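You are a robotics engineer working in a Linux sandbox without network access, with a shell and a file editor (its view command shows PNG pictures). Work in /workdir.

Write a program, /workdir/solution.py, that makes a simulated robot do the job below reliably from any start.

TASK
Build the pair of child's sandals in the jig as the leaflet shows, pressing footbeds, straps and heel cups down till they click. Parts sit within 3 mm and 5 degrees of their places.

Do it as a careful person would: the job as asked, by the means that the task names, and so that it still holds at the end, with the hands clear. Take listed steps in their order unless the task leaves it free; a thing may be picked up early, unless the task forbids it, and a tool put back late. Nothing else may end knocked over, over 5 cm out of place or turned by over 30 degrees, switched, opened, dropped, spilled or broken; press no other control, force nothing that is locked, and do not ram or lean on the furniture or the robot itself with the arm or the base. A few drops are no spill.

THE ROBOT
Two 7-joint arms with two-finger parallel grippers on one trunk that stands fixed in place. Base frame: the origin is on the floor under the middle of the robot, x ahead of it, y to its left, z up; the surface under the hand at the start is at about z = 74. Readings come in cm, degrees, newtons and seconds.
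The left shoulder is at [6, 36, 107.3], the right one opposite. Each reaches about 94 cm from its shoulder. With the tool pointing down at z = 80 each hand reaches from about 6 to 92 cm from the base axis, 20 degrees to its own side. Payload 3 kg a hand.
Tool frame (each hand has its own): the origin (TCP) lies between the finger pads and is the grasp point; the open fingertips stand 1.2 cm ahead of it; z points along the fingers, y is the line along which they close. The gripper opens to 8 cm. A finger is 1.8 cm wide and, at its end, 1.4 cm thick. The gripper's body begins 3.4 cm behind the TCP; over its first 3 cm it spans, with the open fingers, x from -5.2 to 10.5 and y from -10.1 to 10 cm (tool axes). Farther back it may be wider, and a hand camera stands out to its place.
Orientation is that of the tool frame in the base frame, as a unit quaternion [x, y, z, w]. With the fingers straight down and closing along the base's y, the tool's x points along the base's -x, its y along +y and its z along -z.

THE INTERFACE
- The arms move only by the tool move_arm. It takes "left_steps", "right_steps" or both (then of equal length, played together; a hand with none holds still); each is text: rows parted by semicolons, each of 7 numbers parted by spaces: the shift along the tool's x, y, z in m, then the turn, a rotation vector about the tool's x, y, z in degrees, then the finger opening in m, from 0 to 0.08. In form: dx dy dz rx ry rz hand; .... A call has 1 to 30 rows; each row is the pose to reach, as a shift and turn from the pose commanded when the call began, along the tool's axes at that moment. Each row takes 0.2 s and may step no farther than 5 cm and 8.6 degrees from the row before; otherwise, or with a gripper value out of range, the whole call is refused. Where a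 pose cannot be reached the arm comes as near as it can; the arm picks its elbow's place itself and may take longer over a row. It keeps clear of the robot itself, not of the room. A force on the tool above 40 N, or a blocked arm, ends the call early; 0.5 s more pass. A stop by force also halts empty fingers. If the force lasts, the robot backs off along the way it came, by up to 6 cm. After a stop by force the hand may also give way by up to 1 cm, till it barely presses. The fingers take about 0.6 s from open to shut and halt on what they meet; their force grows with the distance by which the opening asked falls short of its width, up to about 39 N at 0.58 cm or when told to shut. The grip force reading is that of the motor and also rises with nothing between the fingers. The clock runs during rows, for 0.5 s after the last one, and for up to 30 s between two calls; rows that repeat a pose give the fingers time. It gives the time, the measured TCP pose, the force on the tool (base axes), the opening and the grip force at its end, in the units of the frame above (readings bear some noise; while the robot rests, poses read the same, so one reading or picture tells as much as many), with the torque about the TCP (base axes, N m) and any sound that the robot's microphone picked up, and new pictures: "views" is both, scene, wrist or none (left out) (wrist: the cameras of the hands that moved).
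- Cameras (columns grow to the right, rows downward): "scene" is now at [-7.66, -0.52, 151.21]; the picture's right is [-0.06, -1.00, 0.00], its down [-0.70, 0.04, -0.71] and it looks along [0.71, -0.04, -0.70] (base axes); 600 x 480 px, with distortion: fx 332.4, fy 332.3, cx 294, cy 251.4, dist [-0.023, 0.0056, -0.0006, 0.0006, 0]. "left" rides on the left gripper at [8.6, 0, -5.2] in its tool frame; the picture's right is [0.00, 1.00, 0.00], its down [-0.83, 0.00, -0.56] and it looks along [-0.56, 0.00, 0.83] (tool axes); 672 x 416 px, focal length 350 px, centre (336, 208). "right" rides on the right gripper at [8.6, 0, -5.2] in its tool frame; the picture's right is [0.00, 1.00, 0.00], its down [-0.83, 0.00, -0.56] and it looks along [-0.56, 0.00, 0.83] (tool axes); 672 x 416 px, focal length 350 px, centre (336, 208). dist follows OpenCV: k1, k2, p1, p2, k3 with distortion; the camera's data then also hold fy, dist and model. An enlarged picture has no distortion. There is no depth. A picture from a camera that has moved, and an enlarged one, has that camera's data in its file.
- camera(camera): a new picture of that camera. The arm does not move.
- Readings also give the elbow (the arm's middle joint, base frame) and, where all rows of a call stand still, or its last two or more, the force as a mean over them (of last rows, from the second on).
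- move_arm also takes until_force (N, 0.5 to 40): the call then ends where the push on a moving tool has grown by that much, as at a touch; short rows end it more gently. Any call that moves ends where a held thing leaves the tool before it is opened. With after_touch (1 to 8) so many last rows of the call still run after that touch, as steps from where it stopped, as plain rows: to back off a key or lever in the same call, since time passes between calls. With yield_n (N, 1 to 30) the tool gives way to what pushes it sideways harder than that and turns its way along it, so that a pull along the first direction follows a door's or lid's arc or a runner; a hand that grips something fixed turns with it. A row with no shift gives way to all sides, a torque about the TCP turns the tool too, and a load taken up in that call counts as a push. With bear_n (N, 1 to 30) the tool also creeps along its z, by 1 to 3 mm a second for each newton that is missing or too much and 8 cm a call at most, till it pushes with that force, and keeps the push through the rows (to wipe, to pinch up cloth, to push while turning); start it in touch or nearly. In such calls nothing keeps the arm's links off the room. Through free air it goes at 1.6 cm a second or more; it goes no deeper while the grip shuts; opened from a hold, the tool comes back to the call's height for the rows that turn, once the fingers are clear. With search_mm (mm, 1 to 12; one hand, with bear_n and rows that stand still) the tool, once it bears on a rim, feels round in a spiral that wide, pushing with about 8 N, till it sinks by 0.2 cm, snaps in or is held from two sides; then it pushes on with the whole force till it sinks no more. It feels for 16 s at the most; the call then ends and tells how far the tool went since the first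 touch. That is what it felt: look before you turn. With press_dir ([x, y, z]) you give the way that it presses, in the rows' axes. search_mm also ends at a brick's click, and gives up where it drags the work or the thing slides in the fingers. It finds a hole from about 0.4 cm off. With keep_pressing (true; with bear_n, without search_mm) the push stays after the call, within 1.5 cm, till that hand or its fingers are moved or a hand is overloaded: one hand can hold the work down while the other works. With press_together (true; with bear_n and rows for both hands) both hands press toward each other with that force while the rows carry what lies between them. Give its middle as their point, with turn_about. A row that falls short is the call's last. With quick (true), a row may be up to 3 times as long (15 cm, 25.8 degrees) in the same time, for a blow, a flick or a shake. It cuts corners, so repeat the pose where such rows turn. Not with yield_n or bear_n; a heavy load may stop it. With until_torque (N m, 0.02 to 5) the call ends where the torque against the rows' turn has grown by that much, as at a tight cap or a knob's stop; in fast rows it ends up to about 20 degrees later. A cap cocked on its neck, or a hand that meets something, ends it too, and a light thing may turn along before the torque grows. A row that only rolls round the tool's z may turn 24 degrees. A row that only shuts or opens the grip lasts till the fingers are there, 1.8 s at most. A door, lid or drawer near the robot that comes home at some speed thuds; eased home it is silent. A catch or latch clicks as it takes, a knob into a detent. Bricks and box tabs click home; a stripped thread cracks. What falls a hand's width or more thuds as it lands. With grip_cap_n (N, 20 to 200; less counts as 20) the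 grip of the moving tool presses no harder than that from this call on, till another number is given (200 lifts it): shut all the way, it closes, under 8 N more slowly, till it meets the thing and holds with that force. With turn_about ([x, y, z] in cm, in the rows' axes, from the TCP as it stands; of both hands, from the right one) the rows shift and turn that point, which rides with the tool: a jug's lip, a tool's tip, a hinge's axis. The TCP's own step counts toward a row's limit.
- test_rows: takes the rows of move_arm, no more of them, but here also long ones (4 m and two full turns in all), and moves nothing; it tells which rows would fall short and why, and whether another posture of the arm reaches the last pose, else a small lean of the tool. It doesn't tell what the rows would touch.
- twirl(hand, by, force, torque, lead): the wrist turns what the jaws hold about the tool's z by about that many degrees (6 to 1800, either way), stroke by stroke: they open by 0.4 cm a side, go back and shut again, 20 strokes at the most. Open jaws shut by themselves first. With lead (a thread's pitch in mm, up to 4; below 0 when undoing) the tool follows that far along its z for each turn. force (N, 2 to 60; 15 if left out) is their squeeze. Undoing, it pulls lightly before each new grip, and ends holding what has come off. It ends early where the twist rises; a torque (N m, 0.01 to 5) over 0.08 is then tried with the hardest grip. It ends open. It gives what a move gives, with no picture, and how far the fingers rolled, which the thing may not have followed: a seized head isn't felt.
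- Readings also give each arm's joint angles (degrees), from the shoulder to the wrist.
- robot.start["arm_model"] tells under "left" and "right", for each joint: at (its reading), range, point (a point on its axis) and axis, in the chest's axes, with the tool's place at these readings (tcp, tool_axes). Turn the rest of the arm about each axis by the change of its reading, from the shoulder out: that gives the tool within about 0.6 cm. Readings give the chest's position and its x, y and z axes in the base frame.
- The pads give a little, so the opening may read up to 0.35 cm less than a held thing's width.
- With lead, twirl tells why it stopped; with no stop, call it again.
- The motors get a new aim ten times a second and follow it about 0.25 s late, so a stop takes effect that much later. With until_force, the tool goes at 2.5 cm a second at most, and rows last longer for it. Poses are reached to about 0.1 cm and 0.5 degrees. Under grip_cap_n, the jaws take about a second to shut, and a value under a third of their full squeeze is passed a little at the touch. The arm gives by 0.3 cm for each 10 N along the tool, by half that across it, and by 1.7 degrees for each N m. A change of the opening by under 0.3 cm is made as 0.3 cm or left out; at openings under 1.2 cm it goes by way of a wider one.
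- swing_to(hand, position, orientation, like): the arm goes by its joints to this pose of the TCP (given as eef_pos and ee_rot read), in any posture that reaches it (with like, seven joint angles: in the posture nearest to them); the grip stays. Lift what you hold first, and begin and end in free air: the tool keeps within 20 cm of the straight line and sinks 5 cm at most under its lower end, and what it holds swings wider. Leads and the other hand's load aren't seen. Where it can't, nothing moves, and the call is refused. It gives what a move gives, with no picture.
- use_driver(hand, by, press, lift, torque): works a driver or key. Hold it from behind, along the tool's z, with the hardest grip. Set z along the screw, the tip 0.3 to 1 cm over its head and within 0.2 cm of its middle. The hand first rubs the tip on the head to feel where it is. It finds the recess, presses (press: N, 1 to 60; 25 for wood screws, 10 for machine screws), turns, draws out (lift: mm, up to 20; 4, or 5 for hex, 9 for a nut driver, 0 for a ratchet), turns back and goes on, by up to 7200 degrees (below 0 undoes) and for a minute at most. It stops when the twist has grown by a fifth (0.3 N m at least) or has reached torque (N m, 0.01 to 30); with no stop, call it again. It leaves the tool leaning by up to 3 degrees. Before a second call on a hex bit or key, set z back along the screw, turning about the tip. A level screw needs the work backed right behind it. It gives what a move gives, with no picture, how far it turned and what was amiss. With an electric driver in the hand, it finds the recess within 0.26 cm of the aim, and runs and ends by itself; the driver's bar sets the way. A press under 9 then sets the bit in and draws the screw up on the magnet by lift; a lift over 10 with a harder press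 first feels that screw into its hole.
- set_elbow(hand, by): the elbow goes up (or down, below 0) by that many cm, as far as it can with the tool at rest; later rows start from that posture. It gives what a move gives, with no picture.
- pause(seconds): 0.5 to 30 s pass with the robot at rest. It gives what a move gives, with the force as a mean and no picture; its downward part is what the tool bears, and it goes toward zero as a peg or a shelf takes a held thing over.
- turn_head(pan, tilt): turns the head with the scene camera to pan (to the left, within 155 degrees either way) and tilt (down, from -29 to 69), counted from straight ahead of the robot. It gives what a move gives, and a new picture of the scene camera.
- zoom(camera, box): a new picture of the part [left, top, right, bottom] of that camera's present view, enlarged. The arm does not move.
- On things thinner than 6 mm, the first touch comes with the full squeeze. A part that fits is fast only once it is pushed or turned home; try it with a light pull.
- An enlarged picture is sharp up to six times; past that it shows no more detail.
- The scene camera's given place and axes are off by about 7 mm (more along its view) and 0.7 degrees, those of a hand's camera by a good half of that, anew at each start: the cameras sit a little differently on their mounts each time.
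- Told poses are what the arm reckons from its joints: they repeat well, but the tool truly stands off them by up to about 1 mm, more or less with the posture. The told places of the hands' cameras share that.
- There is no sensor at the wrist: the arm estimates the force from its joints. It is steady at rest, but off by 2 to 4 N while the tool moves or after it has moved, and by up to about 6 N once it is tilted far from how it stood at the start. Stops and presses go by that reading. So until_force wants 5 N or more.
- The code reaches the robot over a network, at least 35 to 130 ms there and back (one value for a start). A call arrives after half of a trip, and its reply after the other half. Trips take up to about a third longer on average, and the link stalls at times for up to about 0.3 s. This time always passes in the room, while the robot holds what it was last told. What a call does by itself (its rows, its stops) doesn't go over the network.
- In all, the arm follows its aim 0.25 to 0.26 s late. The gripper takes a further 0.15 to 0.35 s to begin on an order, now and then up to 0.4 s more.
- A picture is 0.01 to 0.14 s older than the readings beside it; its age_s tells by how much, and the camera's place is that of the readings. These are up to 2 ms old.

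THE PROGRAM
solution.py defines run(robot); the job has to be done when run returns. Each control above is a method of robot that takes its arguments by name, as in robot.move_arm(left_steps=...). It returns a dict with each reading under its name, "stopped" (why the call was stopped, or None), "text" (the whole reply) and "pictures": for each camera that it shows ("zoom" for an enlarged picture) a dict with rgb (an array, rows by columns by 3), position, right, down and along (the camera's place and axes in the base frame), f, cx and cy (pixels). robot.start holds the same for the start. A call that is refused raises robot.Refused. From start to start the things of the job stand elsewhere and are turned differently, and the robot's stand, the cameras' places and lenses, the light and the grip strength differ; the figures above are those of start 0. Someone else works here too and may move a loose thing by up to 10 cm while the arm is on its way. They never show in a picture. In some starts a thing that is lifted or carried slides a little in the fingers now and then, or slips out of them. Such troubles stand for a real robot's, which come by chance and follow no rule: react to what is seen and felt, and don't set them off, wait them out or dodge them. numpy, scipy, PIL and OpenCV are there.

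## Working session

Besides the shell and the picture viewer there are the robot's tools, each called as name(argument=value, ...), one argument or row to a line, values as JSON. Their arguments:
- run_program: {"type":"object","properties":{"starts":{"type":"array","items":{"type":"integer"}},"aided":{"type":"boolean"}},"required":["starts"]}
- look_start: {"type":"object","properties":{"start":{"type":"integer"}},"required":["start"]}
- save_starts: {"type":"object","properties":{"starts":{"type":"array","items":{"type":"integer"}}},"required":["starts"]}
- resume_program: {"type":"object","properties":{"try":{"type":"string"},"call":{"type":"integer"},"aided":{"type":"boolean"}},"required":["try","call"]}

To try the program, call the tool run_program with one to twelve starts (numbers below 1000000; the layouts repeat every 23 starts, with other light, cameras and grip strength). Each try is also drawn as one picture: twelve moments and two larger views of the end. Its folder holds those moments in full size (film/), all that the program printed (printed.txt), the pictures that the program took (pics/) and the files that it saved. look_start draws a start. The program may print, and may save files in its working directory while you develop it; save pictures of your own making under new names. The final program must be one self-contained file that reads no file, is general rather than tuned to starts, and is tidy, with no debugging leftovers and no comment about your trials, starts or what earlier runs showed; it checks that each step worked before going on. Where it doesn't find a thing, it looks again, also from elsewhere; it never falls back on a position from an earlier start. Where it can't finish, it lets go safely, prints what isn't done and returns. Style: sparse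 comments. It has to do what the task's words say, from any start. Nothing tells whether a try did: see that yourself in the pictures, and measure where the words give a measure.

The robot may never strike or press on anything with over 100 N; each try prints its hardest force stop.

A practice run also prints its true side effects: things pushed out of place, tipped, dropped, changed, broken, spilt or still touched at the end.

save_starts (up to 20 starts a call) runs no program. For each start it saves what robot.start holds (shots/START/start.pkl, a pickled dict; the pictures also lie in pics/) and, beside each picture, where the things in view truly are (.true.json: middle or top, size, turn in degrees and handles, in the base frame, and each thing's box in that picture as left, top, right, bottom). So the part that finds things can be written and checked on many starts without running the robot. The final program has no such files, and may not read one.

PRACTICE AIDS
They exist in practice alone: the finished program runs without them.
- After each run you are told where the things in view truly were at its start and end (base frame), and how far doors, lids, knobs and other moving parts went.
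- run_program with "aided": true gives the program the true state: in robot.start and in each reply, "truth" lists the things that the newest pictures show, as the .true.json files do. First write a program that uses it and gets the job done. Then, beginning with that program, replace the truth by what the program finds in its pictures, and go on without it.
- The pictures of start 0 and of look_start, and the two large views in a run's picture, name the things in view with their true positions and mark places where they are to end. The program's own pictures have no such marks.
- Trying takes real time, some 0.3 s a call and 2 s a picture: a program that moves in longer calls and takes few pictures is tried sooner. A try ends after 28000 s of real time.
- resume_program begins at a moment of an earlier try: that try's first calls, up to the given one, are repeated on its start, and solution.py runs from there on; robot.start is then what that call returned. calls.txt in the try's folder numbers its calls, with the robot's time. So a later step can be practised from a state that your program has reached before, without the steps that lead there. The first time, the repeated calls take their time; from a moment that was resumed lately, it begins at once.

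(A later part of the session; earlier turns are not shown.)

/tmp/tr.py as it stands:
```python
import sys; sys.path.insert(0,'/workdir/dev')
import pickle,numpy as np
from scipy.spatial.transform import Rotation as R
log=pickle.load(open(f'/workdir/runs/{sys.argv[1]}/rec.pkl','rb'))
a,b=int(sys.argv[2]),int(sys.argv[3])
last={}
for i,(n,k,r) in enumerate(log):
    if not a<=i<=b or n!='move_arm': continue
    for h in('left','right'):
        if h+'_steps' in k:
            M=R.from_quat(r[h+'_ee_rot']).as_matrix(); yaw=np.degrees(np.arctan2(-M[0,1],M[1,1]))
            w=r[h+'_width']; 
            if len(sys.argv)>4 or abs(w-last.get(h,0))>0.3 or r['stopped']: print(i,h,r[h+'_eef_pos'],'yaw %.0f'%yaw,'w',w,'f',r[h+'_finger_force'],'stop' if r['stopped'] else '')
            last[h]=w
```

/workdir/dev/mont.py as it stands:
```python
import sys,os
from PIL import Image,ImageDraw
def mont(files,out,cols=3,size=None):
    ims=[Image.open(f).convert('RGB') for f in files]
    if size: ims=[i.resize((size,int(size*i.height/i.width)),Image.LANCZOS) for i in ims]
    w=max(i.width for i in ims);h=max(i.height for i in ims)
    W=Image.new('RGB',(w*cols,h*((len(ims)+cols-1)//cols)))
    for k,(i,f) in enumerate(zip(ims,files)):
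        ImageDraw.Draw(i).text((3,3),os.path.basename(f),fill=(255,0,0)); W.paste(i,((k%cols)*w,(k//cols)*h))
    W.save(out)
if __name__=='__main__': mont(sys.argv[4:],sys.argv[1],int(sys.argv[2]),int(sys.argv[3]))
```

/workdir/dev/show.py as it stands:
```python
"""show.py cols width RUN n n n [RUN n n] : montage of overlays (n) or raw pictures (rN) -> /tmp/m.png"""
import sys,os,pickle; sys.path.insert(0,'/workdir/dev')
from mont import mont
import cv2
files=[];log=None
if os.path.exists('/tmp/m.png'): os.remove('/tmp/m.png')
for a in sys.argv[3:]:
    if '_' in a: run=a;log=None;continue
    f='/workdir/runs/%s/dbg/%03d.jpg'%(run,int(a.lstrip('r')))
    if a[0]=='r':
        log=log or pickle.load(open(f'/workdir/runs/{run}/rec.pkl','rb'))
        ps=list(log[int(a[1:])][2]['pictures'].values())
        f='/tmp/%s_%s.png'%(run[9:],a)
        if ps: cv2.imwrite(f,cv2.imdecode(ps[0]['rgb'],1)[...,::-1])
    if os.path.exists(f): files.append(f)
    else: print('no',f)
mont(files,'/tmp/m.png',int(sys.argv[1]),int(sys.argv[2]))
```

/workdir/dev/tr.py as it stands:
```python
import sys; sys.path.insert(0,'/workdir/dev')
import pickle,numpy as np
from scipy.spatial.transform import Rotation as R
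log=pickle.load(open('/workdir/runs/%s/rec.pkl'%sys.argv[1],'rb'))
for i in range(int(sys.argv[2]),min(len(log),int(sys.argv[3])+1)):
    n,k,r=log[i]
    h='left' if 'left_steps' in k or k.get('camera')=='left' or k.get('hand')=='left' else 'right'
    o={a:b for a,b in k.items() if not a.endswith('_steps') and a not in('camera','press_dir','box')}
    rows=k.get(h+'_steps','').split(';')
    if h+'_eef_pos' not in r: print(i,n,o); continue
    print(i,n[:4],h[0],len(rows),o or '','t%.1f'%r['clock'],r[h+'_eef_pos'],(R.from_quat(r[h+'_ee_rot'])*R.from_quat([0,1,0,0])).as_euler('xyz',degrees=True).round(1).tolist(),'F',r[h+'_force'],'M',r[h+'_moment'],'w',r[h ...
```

run_program(
  starts=[39,40,41,42,43,44],
)

```text
start 39: the program ran to its end; ended at 733 s after 428 calls; force stops 0; side effects: none; picture: runs/026_start39/film.png
truly, at the start (base frame, cm): white left-foot outsole middle [71.5, 17.5, 74.8], turned -90.0 degrees; blue heel pad middle [60.0, 15.7, 74.8], turned -88.0 degrees; white right-foot outsole middle [69.6, 5.7, 74.8], turned -110.0 degrees; blue heel pad middle [73.9, 28.6, 74.8], turned -67.0 degrees; yellow left-foot footbed middle [61.8, -24.5, 74.6], turned -120.0 degrees; pink toe strap middle [82.8, 18.6, 75.9], turned -92.0 degrees; teal instep strap middle [77.2, -30.5, 76.4], turned -75.0 degrees; purple heel cup middle [64.8, -49.2, 75.7], turned -93.0 degrees; yellow right-foot footbed middle [66.6, -39.0, 74.6], turned -90.0 degrees; pink toe strap middle [81.6, 5.6, 75.9], turned -87.0 degrees; teal instep strap middle [78.9, -41.3, 76.4], turned -98.0 degrees; purple heel cup middle [71.6, -47.7, 75.7], turned -115.0 degrees; door lever middle [40.2, 60.1, 102.1], turned to -0.0 degrees (shut 0.0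, open 40.0); sandal leaflet middle [99.0, -5.5, 87.3], turned -108.0 degrees
truly, at the end (base frame, cm): white left-foot outsole middle [73.5, -4.7, 75.6], turned -94.0 degrees; blue heel pad middle [67.7, -14.9, 76.2], turned -106.0 degrees; white right-foot outsole middle [72.9, -15.2, 75.6], turned -93.0 degrees; blue heel pad middle [68.3, -4.4, 76.2], turned -96.0 degrees; yellow left-foot footbed middle [73.5, -4.7, 76.4], turned -94.0 degrees; pink toe strap middle [77.1, -5.0, 78.1], turned -94.0 degrees; teal instep strap middle [72.9, -4.7, 78.6], turned -94.0 degrees; purple heel cup middle [67.4, -4.3, 77.9], turned -94.0 degrees; yellow right-foot footbed middle [72.9, -15.2, 76.4], turned -93.0 degrees; pink toe strap middle [76.5, -15.3, 78.1], turned -93.0 degrees; teal instep strap middle [72.3, -15.1, 78.6], turned -93.0 degrees; purple heel cup middle [66.8, -14.8, 77.9], turned -93.0 degrees; door lever middle [40.2, 60.1, 102.1], turned to -0.0 degrees (shut 0.0, open 40.0)
truly, parts that move: door lever turns from 0 (shut) to 40 (open) degrees: -0 at the start, -0 to -0 on the way, -0 at the end
DROP toe strap [76.6, -15.2, 79.1] 249
Setback: the right hand was stopped: test drop
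cpu 36 calls 428

start 40: the program ran to its end; ended at 784 s after 446 calls; force stops 0; side effects: none; picture: runs/026_start40/film.png
truly, at the start (base frame, cm): white left-foot outsole middle [65.8, 25.6, 74.8], turned -82.0 degrees; blue heel pad middle [62.1, 33.7, 74.8], turned -109.0 degrees; white right-foot outsole middle [66.8, 12.4, 74.8], turned -80.0 degrees; blue heel pad middle [78.0, 38.5, 74.8], turned -120.0 degrees; yellow left-foot footbed middle [63.8, -20.4, 74.6], turned -86.0 degrees; pink toe strap middle [83.5, 23.3, 75.9], turned -112.0 degrees; teal instep strap middle [77.8, -26.6, 76.4], turned -65.0 degrees; purple heel cup middle [71.7, -42.8, 75.7], turned -106.0 degrees; yellow right-foot footbed middle [63.9, -30.2, 74.6], turned -89.0 degrees; pink toe strap middle [87.2, 8.6, 75.9], turned -71.0 degrees; teal instep strap middle [79.5, -16.6, 76.4], turned -128.0 degrees; purple heel cup middle [76.6, -33.8, 75.7], turned -91.0 degrees; door lever middle [37.3, 64.3, 102.1], turned to -0.0 degrees (shut 0.0, open 40.0)
truly, at the end (base frame, cm): white left-foot outsole middle [75.5, 2.2, 75.6], turned -89.0 degrees; blue heel pad middle [70.7, -8.3, 76.2], turned -98.0 degrees; white right-foot outsole middle [75.9, -8.2, 75.6], turned -88.0 degrees; blue heel pad middle [70.3, 2.1, 76.2], turned -145.0 degrees; yellow left-foot footbed middle [75.5, 2.2, 76.4], turned -89.0 degrees; pink toe strap middle [79.1, 2.2, 78.1], turned -89.0 degrees; teal instep strap middle [74.9, 2.2, 78.6], turned -89.0 degrees; purple heel cup middle [69.4, 2.1, 77.9], turned -89.0 degrees; yellow right-foot footbed middle [75.9, -8.2, 76.4], turned -88.0 degrees; pink toe strap middle [79.5, -8.1, 78.1], turned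 -88.0 degrees; teal instep strap middle [75.3, -8.2, 78.6], turned -88.0 degrees; purple heel cup middle [69.8, -8.4, 77.9], turned -88.0 degrees; door lever middle [37.3, 64.3, 102.1], turned to -0.0 degrees (shut 0.0, open 40.0)
truly, parts that move: door lever turns from 0 (shut) to 40 (open) degrees: -0 at the start, -0 to -0 on the way, -0 at the end
DROP heel pad [70.2, -6.4, 78.8] 116
Setback: the left hand was stopped: test drop
DROP heel cup [72.1, -33.8, 76.4] 385
Setback: the right hand was stopped: test drop
cpu 40 calls 446

start 41: the program ran to its end; ended at 2657 s after 983 calls; force stops 14, the hardest at 56 N; side effects: none; picture: runs/026_start41/film.png
truly, at the start (base frame, cm): white left-foot outsole middle [72.7, 15.3, 74.8], turned -100.0 degrees; blue heel pad middle [59.7, 12.0, 74.8], turned -127.0 degrees; white right-foot outsole middle [71.9, 3.1, 74.8], turned -115.0 degrees; blue heel pad middle [75.3, 25.4, 74.8], turned -66.0 degrees; yellow left-foot footbed middle [62.5, -28.7, 74.6], turned -111.0 degrees; pink toe strap middle [85.3, 15.2, 75.9], turned -89.0 degrees; teal instep strap middle [77.5, -28.9, 76.4], turned -134.0 degrees; purple heel cup middle [62.1, -51.5, 75.7], turned -104.0 degrees; yellow right-foot footbed middle [62.7, -41.1, 74.6], turned -82.0 degrees; pink toe strap middle [84.1, 1.8, 75.9], turned -89.0 degrees; teal instep strap middle [79.9, -41.2, 76.4], turned -97.0 degrees; purple heel cup middle [76.9, -54.5, 75.7], turned -70.0 degrees; door lever middle [45.5, 57.6, 102.1], turned to -0.0 degrees (shut 0.0, open 40.0); sandal leaflet middle [100.4, -17.4, 87.3], turned -106.0 degrees
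truly, at the end (base frame, cm): white left-foot outsole middle [74.5, -9.3, 75.6], turned -96.0 degrees; blue heel pad middle [68.2, -18.9, 76.2], turned -153.0 degrees; white right-foot outsole middle [73.4, -19.6, 75.6], turned -97.0 degrees; blue heel pad middle [69.4, -8.8, 76.2], turned -80.0 degrees; yellow left-foot footbed middle [74.5, -9.3, 76.4], turned -96.0 degrees; pink toe strap middle [78.1, -9.8, 78.1], turned -96.0 degrees; teal instep strap middle [75.3, -26.6, 75.6], turned 55.0 degrees; purple heel cup middle [62.1, -51.5, 75.7], turned -104.0 degrees; yellow right-foot footbed middle [73.4, -19.6, 76.4], turned -97.0 degrees; pink toe strap middle [76.9, -20.0, 78.1], turned -97.0 degrees; teal instep strap middle [79.9, -41.2, 76.4], turned -97.0 degrees; purple heel cup middle [76.9, -54.5, 75.7], turned -70.0 degrees; door lever middle [45.5, 57.6, 102.1], turned to -0.0 degrees (shut 0.0, open 40.0)
truly, parts that move: door lever turns from 0 (shut) to 40 (open) degrees: -0 at the start, -0 to -0 on the way, -0 at the end; door turns from 0 (shut) to 100 (open) degrees: 0 at the start, 0 to 0 on the way, 0 at the end
e measured one
DRAG instep strap [76.3, -25.1, 77.1] [-1.0, 0.0, 0.0]
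Setback: the right hand fell short
DRAG instep strap [76.3, -25.1, 77.1] [-1.0, 0.0, 0.0]
Setback: the right hand was stopped: stopped in row 9 (right hand): the force on the tool passed its limit at 54 N (the readings are from after the stop); the commanded pose is now the measured one
DRAG instep strap [76.3, -25.1, 77.1] [-1.0, 0.0, 0.0]
Setback: the right hand was stopped: stopped in row 9 (right hand): the force on the tool passed its limit at 56 N (the readings are from after the stop); the commanded pose is now the measured one
DRAG instep strap [76.3, -25.1, 77.1] [-1.0, 0.0, 0.0]
Setback: the right hand was stopped: stopped in row 9 (right hand): the force on the tool passed its limit at 55 N (the readings are from after the stop); the commanded pose is now the measured one
DRAG instep strap [76.3, -25.1, 77.1] [-1.0, 0.0, 0.0]
Setback: the right hand fell short
DRAG instep strap [76.3, -25.1, 77.1] [-1.0, 0.0, 0.0]
Setback: the right hand was stopped: stopped in row 9 (right hand): the force on the tool passed its limit at 55 N (the readings are from after the stop); the commanded pose is now the measured one
DRAG instep strap [76.3, -25.1, 77.1] [-1.0, 0.0, 0.0]
Setback: the right hand was stopped: stopped in row 9 (right hand): the force on the tool passed its limit at 50 N (the readings are from after the stop); the commanded pose is now the measured one
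DRAG instep strap [76.3, -25.1, 77.1] [-1.0, 0.0, 0.0]
Setback: the right hand was stopped: stopped in row 9 (right hand): the force on the tool passed its limit at 53 N (the readings are from after the stop); the commanded pose is now the measured one
DRAG instep strap [76.3, -25.1, 77.1] [-1.0, 0.0, 0.0]
Setback: the right hand fell short
DRAG instep strap [76.3, -25.1, 77.1] [-1.0, 0.0, 0.0]
Setback: the right hand was stopped: stopped in row 9 (right hand): the force on the tool passed its limit at 52 N (the readings are from after the stop); the commanded pose is now the measured one
DRAG instep strap [76.3, -25.1, 77.1] [-1.0, 0.0, 0.0]
Setback: the right hand was stopped: stopped in row 9 (right hand): the force on the tool passed its limit at 55 N (the readings are from after the stop); the commanded pose is now the measured one
Stopped: the left instep strap took too many tries
Not done: the left instep strap
Not done: the right instep strap
Not done: the left heel cup
Not done: the right heel cup
cpu 308 calls 983

start 42: the program ran to its end; ended at 1772 s after 743 calls; force stops 1, the hardest at 74 N; side effects: none; picture: runs/026_start42/film.png
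truly, at the start (base frame, cm): white left-foot outsole middle [66.3, 14.9, 74.8], turned -104.0 degrees; blue heel pad middle [62.5, 25.6, 74.8], turned -90.0 degrees; white right-foot outsole middle [73.8, 2.9, 74.8], turned -94.0 degrees; blue heel pad middle [78.9, 12.2, 74.8], turned -87.0 degrees; yellow left-foot footbed middle [68.9, -29.2, 74.6], turned -75.0 degrees; pink toe strap middle [81.1, 19.6, 75.9], turned -60.0 degrees; teal instep strap middle [81.8, -34.1, 76.4], turned -91.0 degrees; purple heel cup middle [64.3, -50.2, 75.7], turned -101.0 degrees; yellow right-foot footbed middle [69.6, -40.8, 74.6], turned -103.0 degrees; pink toe strap middle [85.0, 5.3, 75.9], turned -97.0 degrees; teal instep strap middle [81.8, -41.5, 76.4], turned -83.0 degrees; purple heel cup middle [87.3, -38.9, 75.7], turned -114.0 degrees; door lever middle [44.6, 57.7, 102.1], turned to -0.0 degrees (shut 0.0, open 40.0)
truly, at the end (base frame, cm): white left-foot outsole middle [76.4, -7.8, 75.6], turned -95.0 degrees; blue heel pad middle [70.3, -17.8, 76.2], turned -82.0 degrees; white right-foot outsole middle [75.5, -18.2, 75.6], turned -95.0 degrees; yellow left-foot footbed middle [76.4, -7.8, 76.4], turned -95.0 degrees; pink toe strap middle [80.0, -8.1, 78.1], turned -95.0 degrees; teal instep strap middle [75.8, -7.8, 78.6], turned -95.0 degrees; purple heel cup middle [60.0, 7.8, 75.5], turned 176.0 degrees; yellow right-foot footbed middle [75.5, -18.2, 76.4], turned -95.0 degrees; pink toe strap middle [79.1, -18.5, 78.1], turned -95.0 degrees; teal instep strap middle [74.9, -18.1, 78.6], turned -94.0 degrees; purple heel cup middle [87.3, -38.9, 75.7], turned -114.0 degrees; door lever middle [44.6, 57.7, 102.1], turned to -0.0 degrees (shut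 0.0, open 40.0)
truly, parts that move: door lever turns from 0 (shut) to 40 (open) degrees: -0 at the start, -0 to -0 on the way, -0 at the end
Setback: the left outsole does not lie as it seemed to
DROP heel pad [65.3, 10.3, 78.8] 133
Setback: the left hand was stopped: test drop
DROP instep strap [73.5, -40.2, 76.6] 324
Setback: the right hand was stopped: test drop
Setback: the right hand was stopped: stopped in row 17 (right hand): the held thing left the tool; the commanded pose is now the measured one
DRAG heel cup [76.2, -29.9, 77.4] [-0.9, 0.3, 0.0]
DRAG heel cup [75.6, -29.7, 77.4] [-0.9, 0.3, 0.0]
DRAG heel cup [75.3, -29.5, 77.4] [-0.9, 0.3, 0.0]
DRAG heel cup [74.8, -29.4, 77.4] [-0.9, 0.3, 0.0]
DRAG heel cup [74.4, -29.2, 77.4] [-0.9, 0.3, 0.0]
DRAG heel cup [74.2, -28.2, 77.4] [-0.9, 0.3, 0.0]
DRAG heel cup [73.1, -27.4, 77.4] [-0.9, 0.3, 0.0]
DRAG heel cup [72.0, -27.4, 77.4] [-1.0, 0.0, 0.0]
DRAG heel cup [71.2, -27.5, 77.4] [-0.9, 0.3, 0.0]
DRAG heel cup [70.6, -26.4, 77.4] [-0.9, 0.3, 0.0]
DRAG heel cup [69.4, -25.4, 77.4] [-1.0, 0.0, 0.0]
DRAG heel cup [68.7, -25.4, 77.4] [-1.0, 0.0, 0.0]
DRAG heel cup [68.3, -25.3, 77.4] [-1.0, 0.0, 0.0]
DRAG heel cup [67.8, -26.2, 77.4] [-0.9, 0.3, 0.0]
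DRAG heel cup [67.5, -25.2, 77.4] [-0.9, 0.3, 0.0]
DRAG heel cup [65.1, -25.5, 77.4] [-0.8, 0.6, 0.0]
DRAG heel cup [64.7, -25.2, 77.4] [-0.9, 0.3, 0.0]
DROP heel cup [62.0, -22.3, 80.0] 701
Setback: the left hand was stopped: test drop
Stopped: the left heel cup took too many tries
Not done: the left heel cup
Not done: the right heel cup
cpu 188 calls 743

start 43: the program ran to its end; ended at 1418 s after 690 calls; force stops 0; side effects: none; picture: runs/026_start43/film.png
truly, at the start (base frame, cm): white left-foot outsole middle [70.4, 26.3, 74.8], turned -80.0 degrees; blue heel pad middle [62.7, 37.0, 74.8], turned -105.0 degrees; white right-foot outsole middle [64.1, 12.8, 74.8], turned -102.0 degrees; blue heel pad middle [78.5, 34.6, 74.8], turned -97.0 degrees; yellow left-foot footbed middle [66.8, -19.0, 74.6], turned -82.0 degrees; pink toe strap middle [82.6, 27.2, 75.9], turned -81.0 degrees; teal instep strap middle [78.3, -17.0, 76.4], turned -79.0 degrees; purple heel cup middle [68.3, -40.9, 75.7], turned -64.0 degrees; yellow right-foot footbed middle [66.7, -31.1, 74.6], turned -96.0 degrees; pink toe strap middle [82.8, 18.1, 75.9], turned -100.0 degrees; teal instep strap middle [84.0, -22.0, 76.4], turned -116.0 degrees; purple heel cup middle [77.7, -44.9, 75.7], turned -123.0 degrees; door lever middle [35.9, 64.4, 102.1], turned to -0.0 degrees (shut 0.0, open 40.0)
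truly, at the end (base frame, cm): white left-foot outsole middle [74.0, 2.4, 75.6], turned -89.0 degrees; blue heel pad middle [68.8, 2.3, 76.2], turned -131.0 degrees; white right-foot outsole middle [74.3, -8.0, 75.6], turned -89.0 degrees; blue heel pad middle [69.1, -8.0, 76.2], turned 97.0 degrees; yellow left-foot footbed middle [74.0, 2.4, 76.4], turned -89.0 degrees; pink toe strap middle [77.6, 2.5, 78.1], turned -89.0 degrees; teal instep strap middle [73.4, 2.4, 78.6], turned -89.0 degrees; purple heel cup middle [67.9, 2.3, 77.9], turned -89.0 degrees; yellow right-foot footbed middle [74.3, -8.0, 76.4], turned -89.0 degrees; pink toe strap middle [77.9, -7.9, 78.1], turned -89.0 degrees; teal instep strap middle [73.7, -8.0, 78.6], turned -89.0 degrees; purple heel cup middle [68.2, -8.1, 77.9], turned -89.0 degrees; door lever middle [35.9, 64.4, 102.1], turned to -0.0 degrees (shut 0.0, open 40.0)
truly, parts that move: door lever turns from 0 (shut) to 40 (open) degrees: -0 at the start, -0 to -0 on the way, -0 at the end
Setback: the right outsole does not lie as it seemed to
DROP heel pad [70.1, 6.0, 77.9] 120
Setback: the left hand was stopped: test drop
solution.py:1698: UserWarning: Gimbal lock detected. Setting third angle to zero since it is not possible to uniquely determine all angles.
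  action(*arguments)
DROP right footbed [71.8, -14.5, 80.4] 350
Setback: the right hand was stopped: test drop
DRAG right footbed [74.6, -17.1, 80.0] [-0.9, -0.3, 0.0]
DRAG right footbed [75.6, -17.2, 79.3] [-0.9, -0.3, 0.0]
DROP instep strap [73.8, -7.9, 80.3] 539
Setback: the right hand was stopped: test drop
Setback: the right hand was stopped: stopped in row 21 (right hand): the held thing left the tool; the commanded pose is now the measured one
cpu 145 calls 690

start 44: the program ran to its end; ended at 973 s after 526 calls; force stops 0; side effects: none; picture: runs/026_start44/film.png
truly, at the start (base frame, cm): white left-foot outsole middle [68.9, 26.8, 74.8], turned -85.0 degrees; blue heel pad middle [60.8, 35.3, 74.8], turned -111.0 degrees; white right-foot outsole middle [66.9, 15.5, 74.8], turned -102.0 degrees; blue heel pad middle [67.7, 35.6, 74.8], turned -85.0 degrees; yellow left-foot footbed middle [67.1, -17.2, 74.6], turned -90.0 degrees; pink toe strap middle [81.9, 23.6, 75.9], turned -110.0 degrees; teal instep strap middle [83.7, -15.6, 76.4], turned -57.0 degrees; purple heel cup middle [59.6, -40.0, 75.7], turned -58.0 degrees; yellow right-foot footbed middle [71.4, -30.1, 74.6], turned -89.0 degrees; pink toe strap middle [82.1, 12.4, 75.9], turned -75.0 degrees; teal instep strap middle [86.7, -30.4, 76.4], turned -108.0 degrees; purple heel cup middle [79.6, -41.6, 75.7], turned -69.0 degrees; door lever middle [33.0, 63.5, 102.1], turned to -0.0 degrees (shut 0.0, open 40.0)
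truly, at the end (base frame, cm): white left-foot outsole middle [73.9, 3.1, 75.6], turned -86.0 degrees; blue heel pad middle [68.7, 2.8, 76.2], turned -133.0 degrees; white right-foot outsole middle [74.5, -7.2, 75.6], turned -85.0 degrees; blue heel pad middle [69.3, -7.6, 76.2], turned -106.0 degrees; yellow left-foot footbed middle [73.9, 3.1, 76.4], turned -86.0 degrees; pink toe strap middle [77.5, 3.3, 78.1], turned -86.0 degrees; teal instep strap middle [73.3, 3.1, 78.6], turned -86.0 degrees; purple heel cup middle [67.8, 2.7, 77.9], turned -86.0 degrees; yellow right-foot footbed middle [74.5, -7.2, 76.4], turned -85.0 degrees; pink toe strap middle [78.1, -6.9, 78.1], turned -86.0 degrees; teal instep strap middle [73.9, -7.3, 78.6], turned -85.0 degrees; purple heel cup middle [68.4, -7.7, 77.9], turned -85.0 degrees; door lever middle [33.0, 63.5, 102.1], turned to -0.0 degrees (shut 0.0, open 40.0)
truly, parts that move: door lever turns from 0 (shut) to 40 (open) degrees: -0 at the start, -0 to -0 on the way, -0 at the end
DROP left footbed [67.0, -17.0, 78.8] 142
Setback: the right hand was stopped: test drop
Setback: the toe strap does not lie as it seemed to
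DROP toe strap [79.7, 13.5, 77.7] 306
Setback: the left hand was stopped: test drop
DROP instep strap [64.6, -17.3, 77.3] 376
Setback: the right hand was stopped: test drop
cpu 66 calls 526
```

```bash
cd /workdir; for s in 41 42; do echo == $s; grep -n "^PLAN\|^TROUBLE\|^DROP\|^DRAG\|^EXAMINED\|^RIGHTING\|limit\|^short" runs/026_start$s/log.txt | sed 's/the commanded pose is now the measured one//; s/(the readings are from after the stop)//' | cut -c1-170 | awk '/instep/{f=1} f' | head -24; done
```

```text
== 41
472:PLAN instep strap 1 0.92 True right [0.0, 2.25, 0.0, 180.0] 6.13 564
490:TROUBLE the instep strap is not in the fingers as it should be 579
512:PLAN instep strap 1 0.82 True right [0.0, 2.25, 0.0, -0.0] 6.13 596
514:TROUBLE the instep strap is not where it was 598
525:EXAMINED instep strap [91.4, -47.35, 75.47] 0 613
532:EXAMINED instep strap [84.88, -17.54, 75.47] 0 623
542:EXAMINED instep strap [86.71, -58.57, 75.47] 0 637
571:EXAMINED instep strap [75.36, -27.01, 76.09] 3 instep strap [73.38, -25.32, 75.74, -103.68, -77.79, -110.69] 0.96 670
572:DRAG instep strap [76.3, -25.12, 77.13] [-1.0, 0.0, 0.0]
573:     [671] stops so far: 2, the hardest at 54 N | stopped in row 15 (right hand): the force on the tool passed its limit at 54 N ; 
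574:TROUBLE the right hand was stopped: stopped in row 15 (right hand): the force on the tool passed its limit at 54 N ;  671
581:EXAMINED instep strap [75.33, -27.03, 76.09] 3 instep strap [73.36, -25.32, 75.71, 103.23, 77.68, 68.85] 0.97 681
593:DRAG instep strap [76.28, -25.12, 77.12] [-1.0, 0.0, 0.0]
595:short [76.36, -25.13, 81.05, 178.95, 0.28, 173.35] [76.28, -25.12, 80.32, 180.0, 0.0, 173.17]
596:TROUBLE the right hand fell short 689
603:EXAMINED instep strap [75.33, -27.03, 76.12] 3 instep strap [73.36, -25.33, 75.74, 104.12, 77.68, 69.78] 0.97 698
615:DRAG instep strap [76.29, -25.13, 77.14] [-1.0, 0.0, 0.0]
616:     [706] stops so far: 3, the hardest at 54 N | stopped in row 9 (right hand): the force on the tool passed its limit at 51 N ; 
617:TROUBLE the right hand was stopped: stopped in row 9 (right hand): the force on the tool passed its limit at 51 N ;  706
624:EXAMINED instep strap [75.33, -27.01, 76.09] 3 instep strap [73.37, -25.31, 75.73, 104.38, 77.75, 70.16] 0.97 715
636:DRAG instep strap [76.29, -25.11, 77.13] [-1.0, 0.0, 0.0]
637:     [723] stops so far: 4, the hardest at 54 N | stopped in row 9 (right hand): the force on the tool passed its limit at 51 N ; 
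638:TROUBLE the right hand was stopped: stopped in row 9 (right hand): the force on the tool passed its limit at 51 N ;  723
645:EXAMINED instep strap [75.34, -27.02, 76.1] 3 instep strap [73.37, -25.31, 75.73, -103.71, -77.72, -110.63] 0.96 732
== 42
156:PLAN instep strap -1 4.67 True right [0.05, 2.39, 10.0, -0.0] 6.13 313
159:DROP instep strap [73.47, -40.21, 76.64] 324
160:     [326] stops so far: 1, the hardest at 74 N | stopped in row 1 (right hand): the force on the tool passed its limit at 74 N ; 
161:TROUBLE the right hand was stopped: test drop 326
181:PLAN instep strap 1 0.74 True right [0.0, 2.25, 0.0, 180.0] 6.13 342
230:PLAN instep strap -1 1.83 True right [0.05, 2.39, -10.0, 180.0] 6.13 379
273:PLAN heel cup 1 0.73 True right [-0.3, 2.7, 0.0, 180.0] 5.88 411
283:TROUBLE the right hand was stopped: stopped in row 17 (right hand): the held thing left the tool;  421
294:EXAMINED heel cup [74.97, -29.37, 75.92] 3 heel cup [74.17, -29.16, 77.43, 179.75, -0.28, 171.41] 0.99 436
308:DRAG heel cup [76.18, -29.89, 77.42] [-0.94, 0.34, 0.0]
320:EXAMINED heel cup [74.44, -29.21, 75.9] 3 heel cup [73.63, -28.93, 77.41, 179.95, -0.48, 171.47] 0.99 458
321:DRAG heel cup [75.65, -29.67, 77.39] [-0.94, 0.34, 0.0]
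333:EXAMINED heel cup [74.08, -29.1, 75.96] 3 heel cup [73.26, -28.81, 77.46, -179.91, -0.38, 171.66] 0.99 472
334:DRAG heel cup [75.28, -29.53, 77.45] [-0.94, 0.34, 0.0]
346:EXAMINED heel cup [73.54, -28.91, 75.9] 3 heel cup [72.74, -28.64, 77.4, 179.78, -0.57, 171.85] 0.99 487
347:DRAG heel cup [74.76, -29.36, 77.38] [-0.94, 0.34, 0.0]
359:EXAMINED heel cup [73.15, -28.79, 75.92] 3 heel cup [72.34, -28.51, 77.42, 179.92, -0.47, 172.01] 0.99 502
360:DRAG heel cup [74.37, -29.22, 77.41] [-0.94, 0.34, 0.0]
372:EXAMINED heel cup [72.86, -28.64, 75.92] 3 heel cup [72.04, -28.36, 77.43, -180.0, -0.51, 171.97] 0.99 516
373:DRAG heel cup [74.19, -28.23, 77.41] [-0.94, 0.34, 0.0]
385:EXAMINED heel cup [71.76, -27.69, 75.89] 3 heel cup [70.98, -27.45, 77.41, 179.85, -0.78, 170.95] 0.98 530
386:DRAG heel cup [73.12, -27.36, 77.38] [-0.94, 0.34, 0.0]
398:EXAMINED heel cup [70.8, -26.91, 75.88] 3 heel cup [70.0, -26.64, 77.41, 179.95, -0.57, 170.64] 0.98 545
399:DRAG heel cup [72.0, -27.4, 77.39] [-1.0, 0.0, 0.0]
```

```bash
cd /workdir && grep -n "^PLAN\|^TROUBLE\|^DROP\|^DRAG\|^EXAMINED\|^RIGHTING\|limit\|^short" runs/026_start41/log.txt | sed 's/the commanded pose is now the measured one//; s/(the readings are from after the stop)//' | cut -c1-160 | awk '/instep/{exit} {print}'; sed -n 472,495p runs/026_start41/log.txt | cut -c1-170; python3 dev/show.py 3 450 026_start41 575 579 r598 668 670 r688 >/dev/null; cp /tmp/m.png /tmp/m1.png; python3 dev/tr.py 026_start42 444 452 | cut -c1-200
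```

```text
18:PLAN left outsole 1 3.44 True left [-1.58, 1.61, 15.0, 180.0] 7.23 39
28:PLAN right outsole -1 0.82 True right [-1.5, 1.42, 0.0, -0.0] 7.23 61
30:TROUBLE the right outsole does not lie as it seemed to 67
31:EXAMINED right outsole [73.31, 12.74, 74.47] 3 right outsole [73.54, 12.49, 74.03, -0.02, -0.05, -30.19] 1.0 77
34:PLAN right outsole -1 15.39 True left [-3.63, 1.69, 25.0, 180.0] 6.94 86
42:TROUBLE the right outsole is not in the fingers as it should be 102
48:PLAN right outsole -1 6.22 True right [-3.58, 1.61, -15.0, -0.0] 6.94 121
50:TROUBLE the right outsole does not lie as it seemed to 126
51:EXAMINED right outsole [69.97, 15.97, 74.96] 0 136
54:PLAN right outsole -1 11.69 True right [-3.63, 1.69, -25.0, -0.0] 6.94 145
57:DROP right outsole [73.19, -18.61, 79.53] 156
58:TROUBLE the right hand was stopped: test drop 158
59:EXAMINED right outsole [73.13, -18.29, 74.76] 3 right outsole [73.35, -18.22, 75.27, 8.95, -0.91, -2.82] 1.0 177
62:DRAG right outsole [72.94, -15.51, 76.7] [-0.94, -0.34, 0.0]
64:     [190] stops so far: 1, the hardest at 40 N | stopped in row 7 (right hand): the force on the tool passed its limit at 40 N ; 
71:EXAMINED right outsole [72.38, -18.83, 74.9] 3 right outsole [72.65, -18.78, 75.32, 7.7, 1.59, -2.59] 0.99 199
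72:PLAN right outsole -1 1.11 True right [-1.5, 1.42, 0.0, 180.0] 7.23 199
73:RIGHTING 7.86 0.0 True
97:PLAN heel pad 1 0.36 True left [-0.03, 1.89, 5.0, 180.0] 3.4 220
123:PLAN heel pad -1 0.09 True right [0.0, 1.82, 0.0, -0.0] 3.4 242
149:PLAN left footbed 1 2.88 True right [-3.5, 1.45, 0.0, -0.0] 6.94 264
159:DROP left footbed [66.47, -24.15, 79.43] 274
162:TROUBLE the right hand was stopped: test drop 276
174:EXAMINED left footbed [66.15, -24.6, 74.47] 3 left footbed [66.29, -24.58, 74.8, 15.52, -1.02, -9.51] 0.99 294
185:DRAG left footbed [66.32, -22.06, 76.73] [-1.0, 0.0, 0.0]
197:EXAMINED left footbed [64.98, -25.09, 74.47] 3 left footbed [65.11, -25.07, 74.7, 13.73, -0.91, -8.28] 0.99 315
198:DRAG left footbed [65.11, -22.49, 76.55] [-1.0, 0.0, 0.0]
210:EXAMINED left footbed [63.52, -25.45, 74.47] 3 left footbed [63.69, -25.44, 74.52, 10.06, -0.71, -3.85] 1.0 329
211:DRAG left footbed [63.5, -22.75, 76.21] [-0.94, -0.34, 0.0]
223:EXAMINED left footbed [61.69, -26.93, 74.47] 3 left footbed [61.88, -26.9, 74.41, 6.86, -0.76, -0.64] 0.99 343
224:PLAN left footbed 1 4.04 True right [-1.5, 1.45, 0.0, 180.0] 6.43 343
225:RIGHTING 6.9 0.0 True
255:PLAN right footbed -1 0.64 True right [-1.5, 1.45, 0.0, 180.0] 7.23 368
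286:PLAN toe strap -1 18.99 True right [0.52, 2.6, -35.0, 180.0] 6.62 393
328:PLAN toe strap 1 12.85 True left [0.5, 2.59, -30.0, 180.0] 6.62 425
340:DROP toe strap [82.72, 6.3, 77.37] 438
343:TROUBLE the left hand was stopped: test drop 440
352:EXAMINED toe strap [89.97, 12.72, 75.86] 3 toe strap [89.94, 12.91, 77.73, 179.92, 0.04, -138.34] 0.99 453
364:DRAG toe strap [92.12, 11.56, 77.73] [-0.94, 0.34, 0.0]
377:EXAMINED toe strap [87.7, 14.01, 75.85] 3 toe strap [87.58, 14.2, 77.8, 179.94, 0.13, -129.4] 1.0 478
378:DRAG toe strap [89.94, 13.2, 77.79] [-0.94, 0.34, 0.0]
390:EXAMINED toe strap [84.28, 15.47, 75.76] 3 toe strap [84.23, 15.59, 77.77, 179.86, 0.19, -129.37] 1.0 492
391:PLAN toe strap 1 16.45 False left [0.19, 2.14, 40.0, 180.0] 6.71 492
392:RIGHTING 179.76 110.0 False
413:EXAMINED toe strap [57.69, -1.38, 75.22] 3 toe strap [58.16, 0.71, 75.15, 94.46, -89.81, -10.39] 0.97 516
414:PLAN toe strap 1 35.08 False right [-0.61, 2.83, -60.0, -0.0] 6.53 516
415:RIGHTING 90.02 0.0 False
430:PLAN toe strap 1 0.95 True right [0.0, 2.3, 0.0, 180.0] 6.62 531
PLAN instep strap 1 0.92 True right [0.0, 2.25, 0.0, 180.0] 6.13 564
     [565] stops so far: 1, the hardest at 40 N
     [567] stops so far: 1, the hardest at 40 N
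pick instep strap right [77.51, -28.89, 73.94, -0.08, 0.23, 136.39] 0.94
     [569] stops so far: 1, the hardest at 40 N
     [570] stops so far: 1, the hardest at 40 N
     [571] stops so far: 1, the hardest at 40 N
  gripped [0.0, 0.0, 0.01, -0.05, 0.36, -0.13] 0.99 2.29 -0.01
     [573] stops so far: 1, the hardest at 40 N
     [574] stops so far: 1, the hardest at 40 N
     [575] stops so far: 1, the hardest at 40 N
  grip 1 [-0.01, -0.02, -0.0, -0.01, 0.02, 0.52] 0.16 2.27 4.93 -0.01 576
  base left footbed [-0.07, 0.01, -0.04, -0.0, 0.04, -0.06] 1.0
  sidelong [np.float64(0.0)] 38
     [577] stops so far: 1, the hardest at 40 N
     [578] stops so far: 1, the hardest at 40 N
  side [-0.05, 0.0, 0.1, 0.0, -0.01, -0.06] 0.97
  grip 2 [-0.19, 0.0, 0.11, -0.27, -2.1, -0.25] 0.22 6.03 4.93 -0.02 579
TROUBLE the instep strap is not in the fingers as it should be 579
     [580] stops so far: 1, the hardest at 40 N
     [581] stops so far: 1, the hardest at 40 N
     [582] stops so far: 1, the hardest at 40 N
     [583] stops so far: 1, the hardest at 40 N
     [584] stops so far: 1, the hardest at 40 N
444 set_ r 1 {'hand': 'right', 'by': 20} t823.4 [72.99, -14.53, 92.49] [-0.0, -0.1, 25.4] F [-0.9, -0.3, -1.4] M [-0.07, 0.0, 0.05] w 7.99 0.0  
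445 move r 8  t825.5 [76.2, -29.86, 80.56] [0.0, -0.3, -4.4] F [1.1, 0.3, -0.8] M [-0.27, 0.01, 0.13] w 7.99 0.2  
446 move r 3 {'grip_cap_n': 20} t829.1 [76.2, -29.85, 80.56] [0.0, -0.3, -4.4] F [0.9, 0.3, -0.7] M [-0.27, -0.03, 0.16] w 0.0 16.5  
447 move r 2  t830.0 [76.21, -29.89, 79.6] [-0.1, -0.0, -4.4] F [-0.2, -0.5, -1.3] M [-0.14, -0.06, 0.26] w 0.0 16.5  
448 move r 15 {'until_force': 5} t833.2 [76.23, -29.88, 78.48] [0.0, 0.0, -4.4] F [0.3, 0.2, 0.6] M [-0.14, 0.08, 0.35] w 0.0 16.8  stopped in row 13 (right hand): the force on the tool change
449 move r 14 {'bear_n': 5} t836.5 [72.53, -28.55, 76.99] [0.6, -0.2, -4.6] F [0.7, -1.1, 3.0] M [0.35, -0.04, 0.33] w 0.0 17.1  
450 move r 8  t838.7 [72.46, -28.41, 84.77] [0.0, -0.1, -4.4] F [-0.5, 0.7, 0.4] M [-0.24, -0.01, 0.2] w 0.0 16.1  
451 move r 30  t845.3 [69.22, -28.48, 86.31] [-8.6, 16.9, 157.5] F [0.1, 0.6, -0.2] M [-0.06, 0.14, 0.33] w 7.99 0.1  
452 move r 10  t847.9 [68.75, -28.54, 86.61] [0.0, 21.6, -176.1] F [-1.4, 0.0, 0.0] M [0.07, -0.11, 0.16] w 7.99 0.1  
```

```bash
cd /workdir && python3 dev/show.py 3 450 026_start41 576 579 r598 670 99 102 >/dev/null; sed -n 34,54p runs/026_start41/log.txt | cut -c1-170; python3 dev/tr.py 026_start41 569 586 | cut -c1-150; python3 dev/tr.py 026_start41 670 672 | cut -c1-150;  python3 dev/tr.py 026_start41 688 690 | cut -c1-150
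```

```text
PLAN right outsole -1 15.39 True left [-3.63, 1.69, 25.0, 180.0] 6.94 86
pick right outsole left [73.55, 12.49, 73.99, 0.02, 0.01, -30.24] 0.92
  gripped [-0.16, -0.04, 0.01, -0.14, -0.81, -0.32] 0.61 3.69 -0.03
  grip 1 [-0.02, 0.01, -0.04, -0.05, -0.02, -1.58] 0.45 6.84 3.66 -0.01 99
  base jig [-0.2, -0.02, -0.03, 0.08, -0.0, 0.11] 0.98
  sidelong [np.float64(0.4446564885496183), np.float64(0.4322137404580153), np.float64(0.12396946564885497)] 38
  side [0.24, 0.12, 0.06, -0.02, 0.02, 0.03] 0.93
  grip 2 [0.45, -0.03, -0.28, -0.48, 1.47, -0.45] 0.49 11.51 3.66 0.02 102
TROUBLE the right outsole is not in the fingers as it should be 102
  grip 1 [0.0, 0.02, 0.0, 0.07, 0.47, 0.16] 0.33 4.92 3.66 -0.01 108
  shifted [0.29, -0.12, -0.05, -0.03, 3.06, -1.05] 0.54
     [109] stopped in row 23 (left hand): force
sits left outsole 1 [0.17, 0.07, 0.0, 0.46, 0.06, -0.47] 0.93
AUDIT [] [(0, -1), (1, 1)]
PLAN right outsole -1 6.22 True right [-3.58, 1.61, -15.0, -0.0] 6.94 121
pick right outsole right [70.67, 15.98, 73.91, -0.01, 0.02, -7.92] 0.16
TROUBLE the right outsole does not lie as it seemed to 126
EXAMINED right outsole [69.97, 15.97, 74.96] 0 136
sits left outsole 1 [0.21, 0.1, 0.02, 0.49, 0.02, -0.49] 0.98
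AUDIT [] [(0, -1), (1, 1)]
PLAN right outsole -1 11.69 True right [-3.63, 1.69, -25.0, -0.0] 6.94 145
569 move r 2  t1308.7 [77.51, -28.9, 80.43] [0.1, 0.0, 136.3] F [2.0, 1.8, 1.2] M [-0.34, 0.21, 0.08] w 6.04 0.0  
570 move r 12 {'until_force': 7} t1311.8 [77.52, -28.89, 76.29] [0.1, 0.0, 136.3] F [1.2, -1.2, 2.6] M [0.0, 0.1, 0.18] w 6.04 0.0  
571 move r 3 {'grip_cap_n': 20} t1315.5 [77.54, -28.89, 76.27] [0.1, 0.0, 136.4] F [2.2, -0.7, 1.2] M [-0.05, 0.29, 0.12] w 2.29 17.7  
572 zoom {}
573 move r 4  t1317.1 [77.53, -28.92, 78.74] [0.1, 0.0, 136.3] F [0.9, 1.1, -0.2] M [-0.17, 0.14, 0.17] w 2.29 17.5  
574 move r 18  t1321.4 [73.96, -9.35, 81.31] [0.1, -0.1, 173.3] F [1.6, -1.1, 2.4] M [0.0, 0.16, 0.02] w 4.9 23.3  
575 move r 2  t1323.0 [73.96, -9.35, 81.31] [0.1, -0.1, 173.3] F [1.6, -1.1, 2.4] M [-0.01, 0.16, 0.03] w 4.93 21.2  
576 zoom {}
577 move l 17  t1327.8 [60.0, 34.99, 95.86] [0.0, -20.0, -61.8] F [1.4, 1.1, 0.9] M [-0.17, 0.06, -0.02] w 8.0 0.1  
578 move l 10  t1330.4 [64.05, 9.16, 99.91] [-0.1, -25.1, -61.6] F [0.7, 0.3, 1.6] M [-0.04, -0.02, -0.05] w 8.0 0.1  
579 zoom {}
580 move r 2  t1332.3 [73.96, -9.35, 81.3] [0.1, -0.2, 173.3] F [1.9, -2.7, -0.2] M [0.24, 0.07, 0.06] w 5.02 23.2  
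581 move r 2  t1333.4 [73.96, -9.35, 81.3] [0.1, -0.2, 173.3] F [1.9, -2.7, -0.1] M [0.23, 0.08, 0.07] w 5.02 23.1  
582 move l 18  t1337.6 [60.02, 38.93, 95.95] [-0.0, 0.1, -0.1] F [-0.8, -0.1, 1.2] M [-0.06, -0.15, 0.02] w 8.0 0.0  
583 move r 3  t1338.9 [73.9, -9.32, 83.3] [0.1, -0.2, 173.3] F [0.1, 0.4, 0.4] M [-0.07, 0.0, 0.1] w 5.05 21.7  
584 move r 16  t1342.8 [59.97, 12.0, 79.77] [0.1, -0.2, 173.3] F [2.8, -0.5, 2.2] M [0.02, 0.25, 0.08] w 5.08 23.0  
585 zoom {}
586 move r 30 {'until_force': 5} t1348.2 [59.95, 12.01, 76.58] [0.1, -0.2, 173.3] F [3.1, 0.1, 1.5] M [-0.13, 0.31, 0.16] w 5.08 21.1  stopped in row 
670 zoom {}
671 move r 15  t1574.0 [76.33, -25.12, 81.15] [0.3, 0.0, -6.7] F [0.9, 0.8, 5.2] M [0.17, 0.24, 0.12] w 7.97 0.1  stopped in row 15 (right hand): the 
672 move r 5  t1575.7 [76.33, -25.1, 86.88] [0.0, -0.1, -6.8] F [1.6, -0.4, 1.2] M [0.04, 0.1, 0.01] w 8.0 0.0  
688 zoom {}
689 move r 9  t1635.2 [76.36, -25.13, 81.05] [1.0, -0.3, -6.7] F [-1.1, -3.0, 15.1] M [0.65, 0.17, 0.32] w 7.97 0.0  
690 move r 5  t1636.8 [76.31, -25.0, 86.28] [0.1, -0.1, -6.8] F [1.3, 0.5, 0.2] M [-0.09, 0.11, 0.25] w 8.0 0.1  
```

View /tmp/m.png

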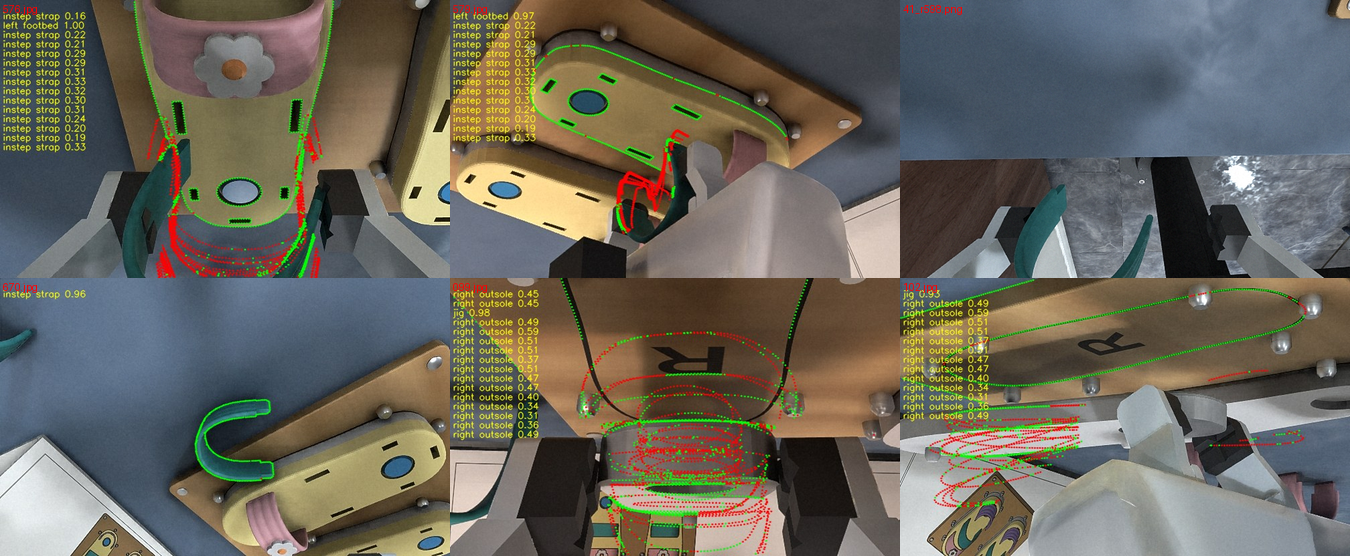

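```bash
cd /workdir; python3 dev/tr.py 026_start41 586 670 | grep -v "^... move" | awk '{printf "%s ",$1}'; echo; python3 dev/tr.py 026_start41 586 590 | cut -c1-150; python3 dev/show.py 5 270 026_start41 r585 r598 r601 r606 r616 r626 r640 r645 r650 r655 r660 r663 2>&1 | tail -3
```

```text
591 594 596 598 601 605 608 611 613 615 618 621 623 626 629 632 635 637 640 643 646 650 653 655 658 660 662 665 668 670 
586 move r 30 {'until_force': 5} t1348.2 [59.95, 12.01, 76.58] [0.1, -0.2, 173.3] F [3.1, 0.1, 1.5] M [-0.13, 0.31, 0.16] w 5.08 21.1  stopped in row 
587 move r 3 {'grip_cap_n': 20} t1349.9 [59.94, 12.02, 76.58] [0.1, -0.2, 173.3] F [3.6, 1.2, -0.4] M [-0.13, 0.35, 0.17] w 6.7 0.1  
588 move r 8  t1352.1 [59.94, 11.99, 84.57] [0.1, -0.1, 173.3] F [2.5, -0.1, 1.7] M [0.0, 0.31, 0.13] w 6.7 0.1  
589 move r 3  t1353.4 [59.95, 11.98, 86.96] [0.1, -0.2, 173.3] F [-0.9, 0.4, 1.2] M [-0.05, -0.03, 0.13] w 6.7 0.1  
590 move r 11  t1356.2 [71.55, -14.29, 92.57] [0.1, 19.9, 173.1] F [1.3, -1.4, 1.4] M [0.0, 0.11, 0.2] w 8.0 0.1  
no /tmp/41_r645.png
no /tmp/41_r660.png
no /tmp/41_r663.png
```

```bash
cd /workdir && python3 dev/show.py 5 260 026_start41 r585 r591 r596 r605 r611 r613 r618 r623 r632 r635 r637 r643 r650 r653 r655 2>&1 | tail -3
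```

```text
(no output)
```

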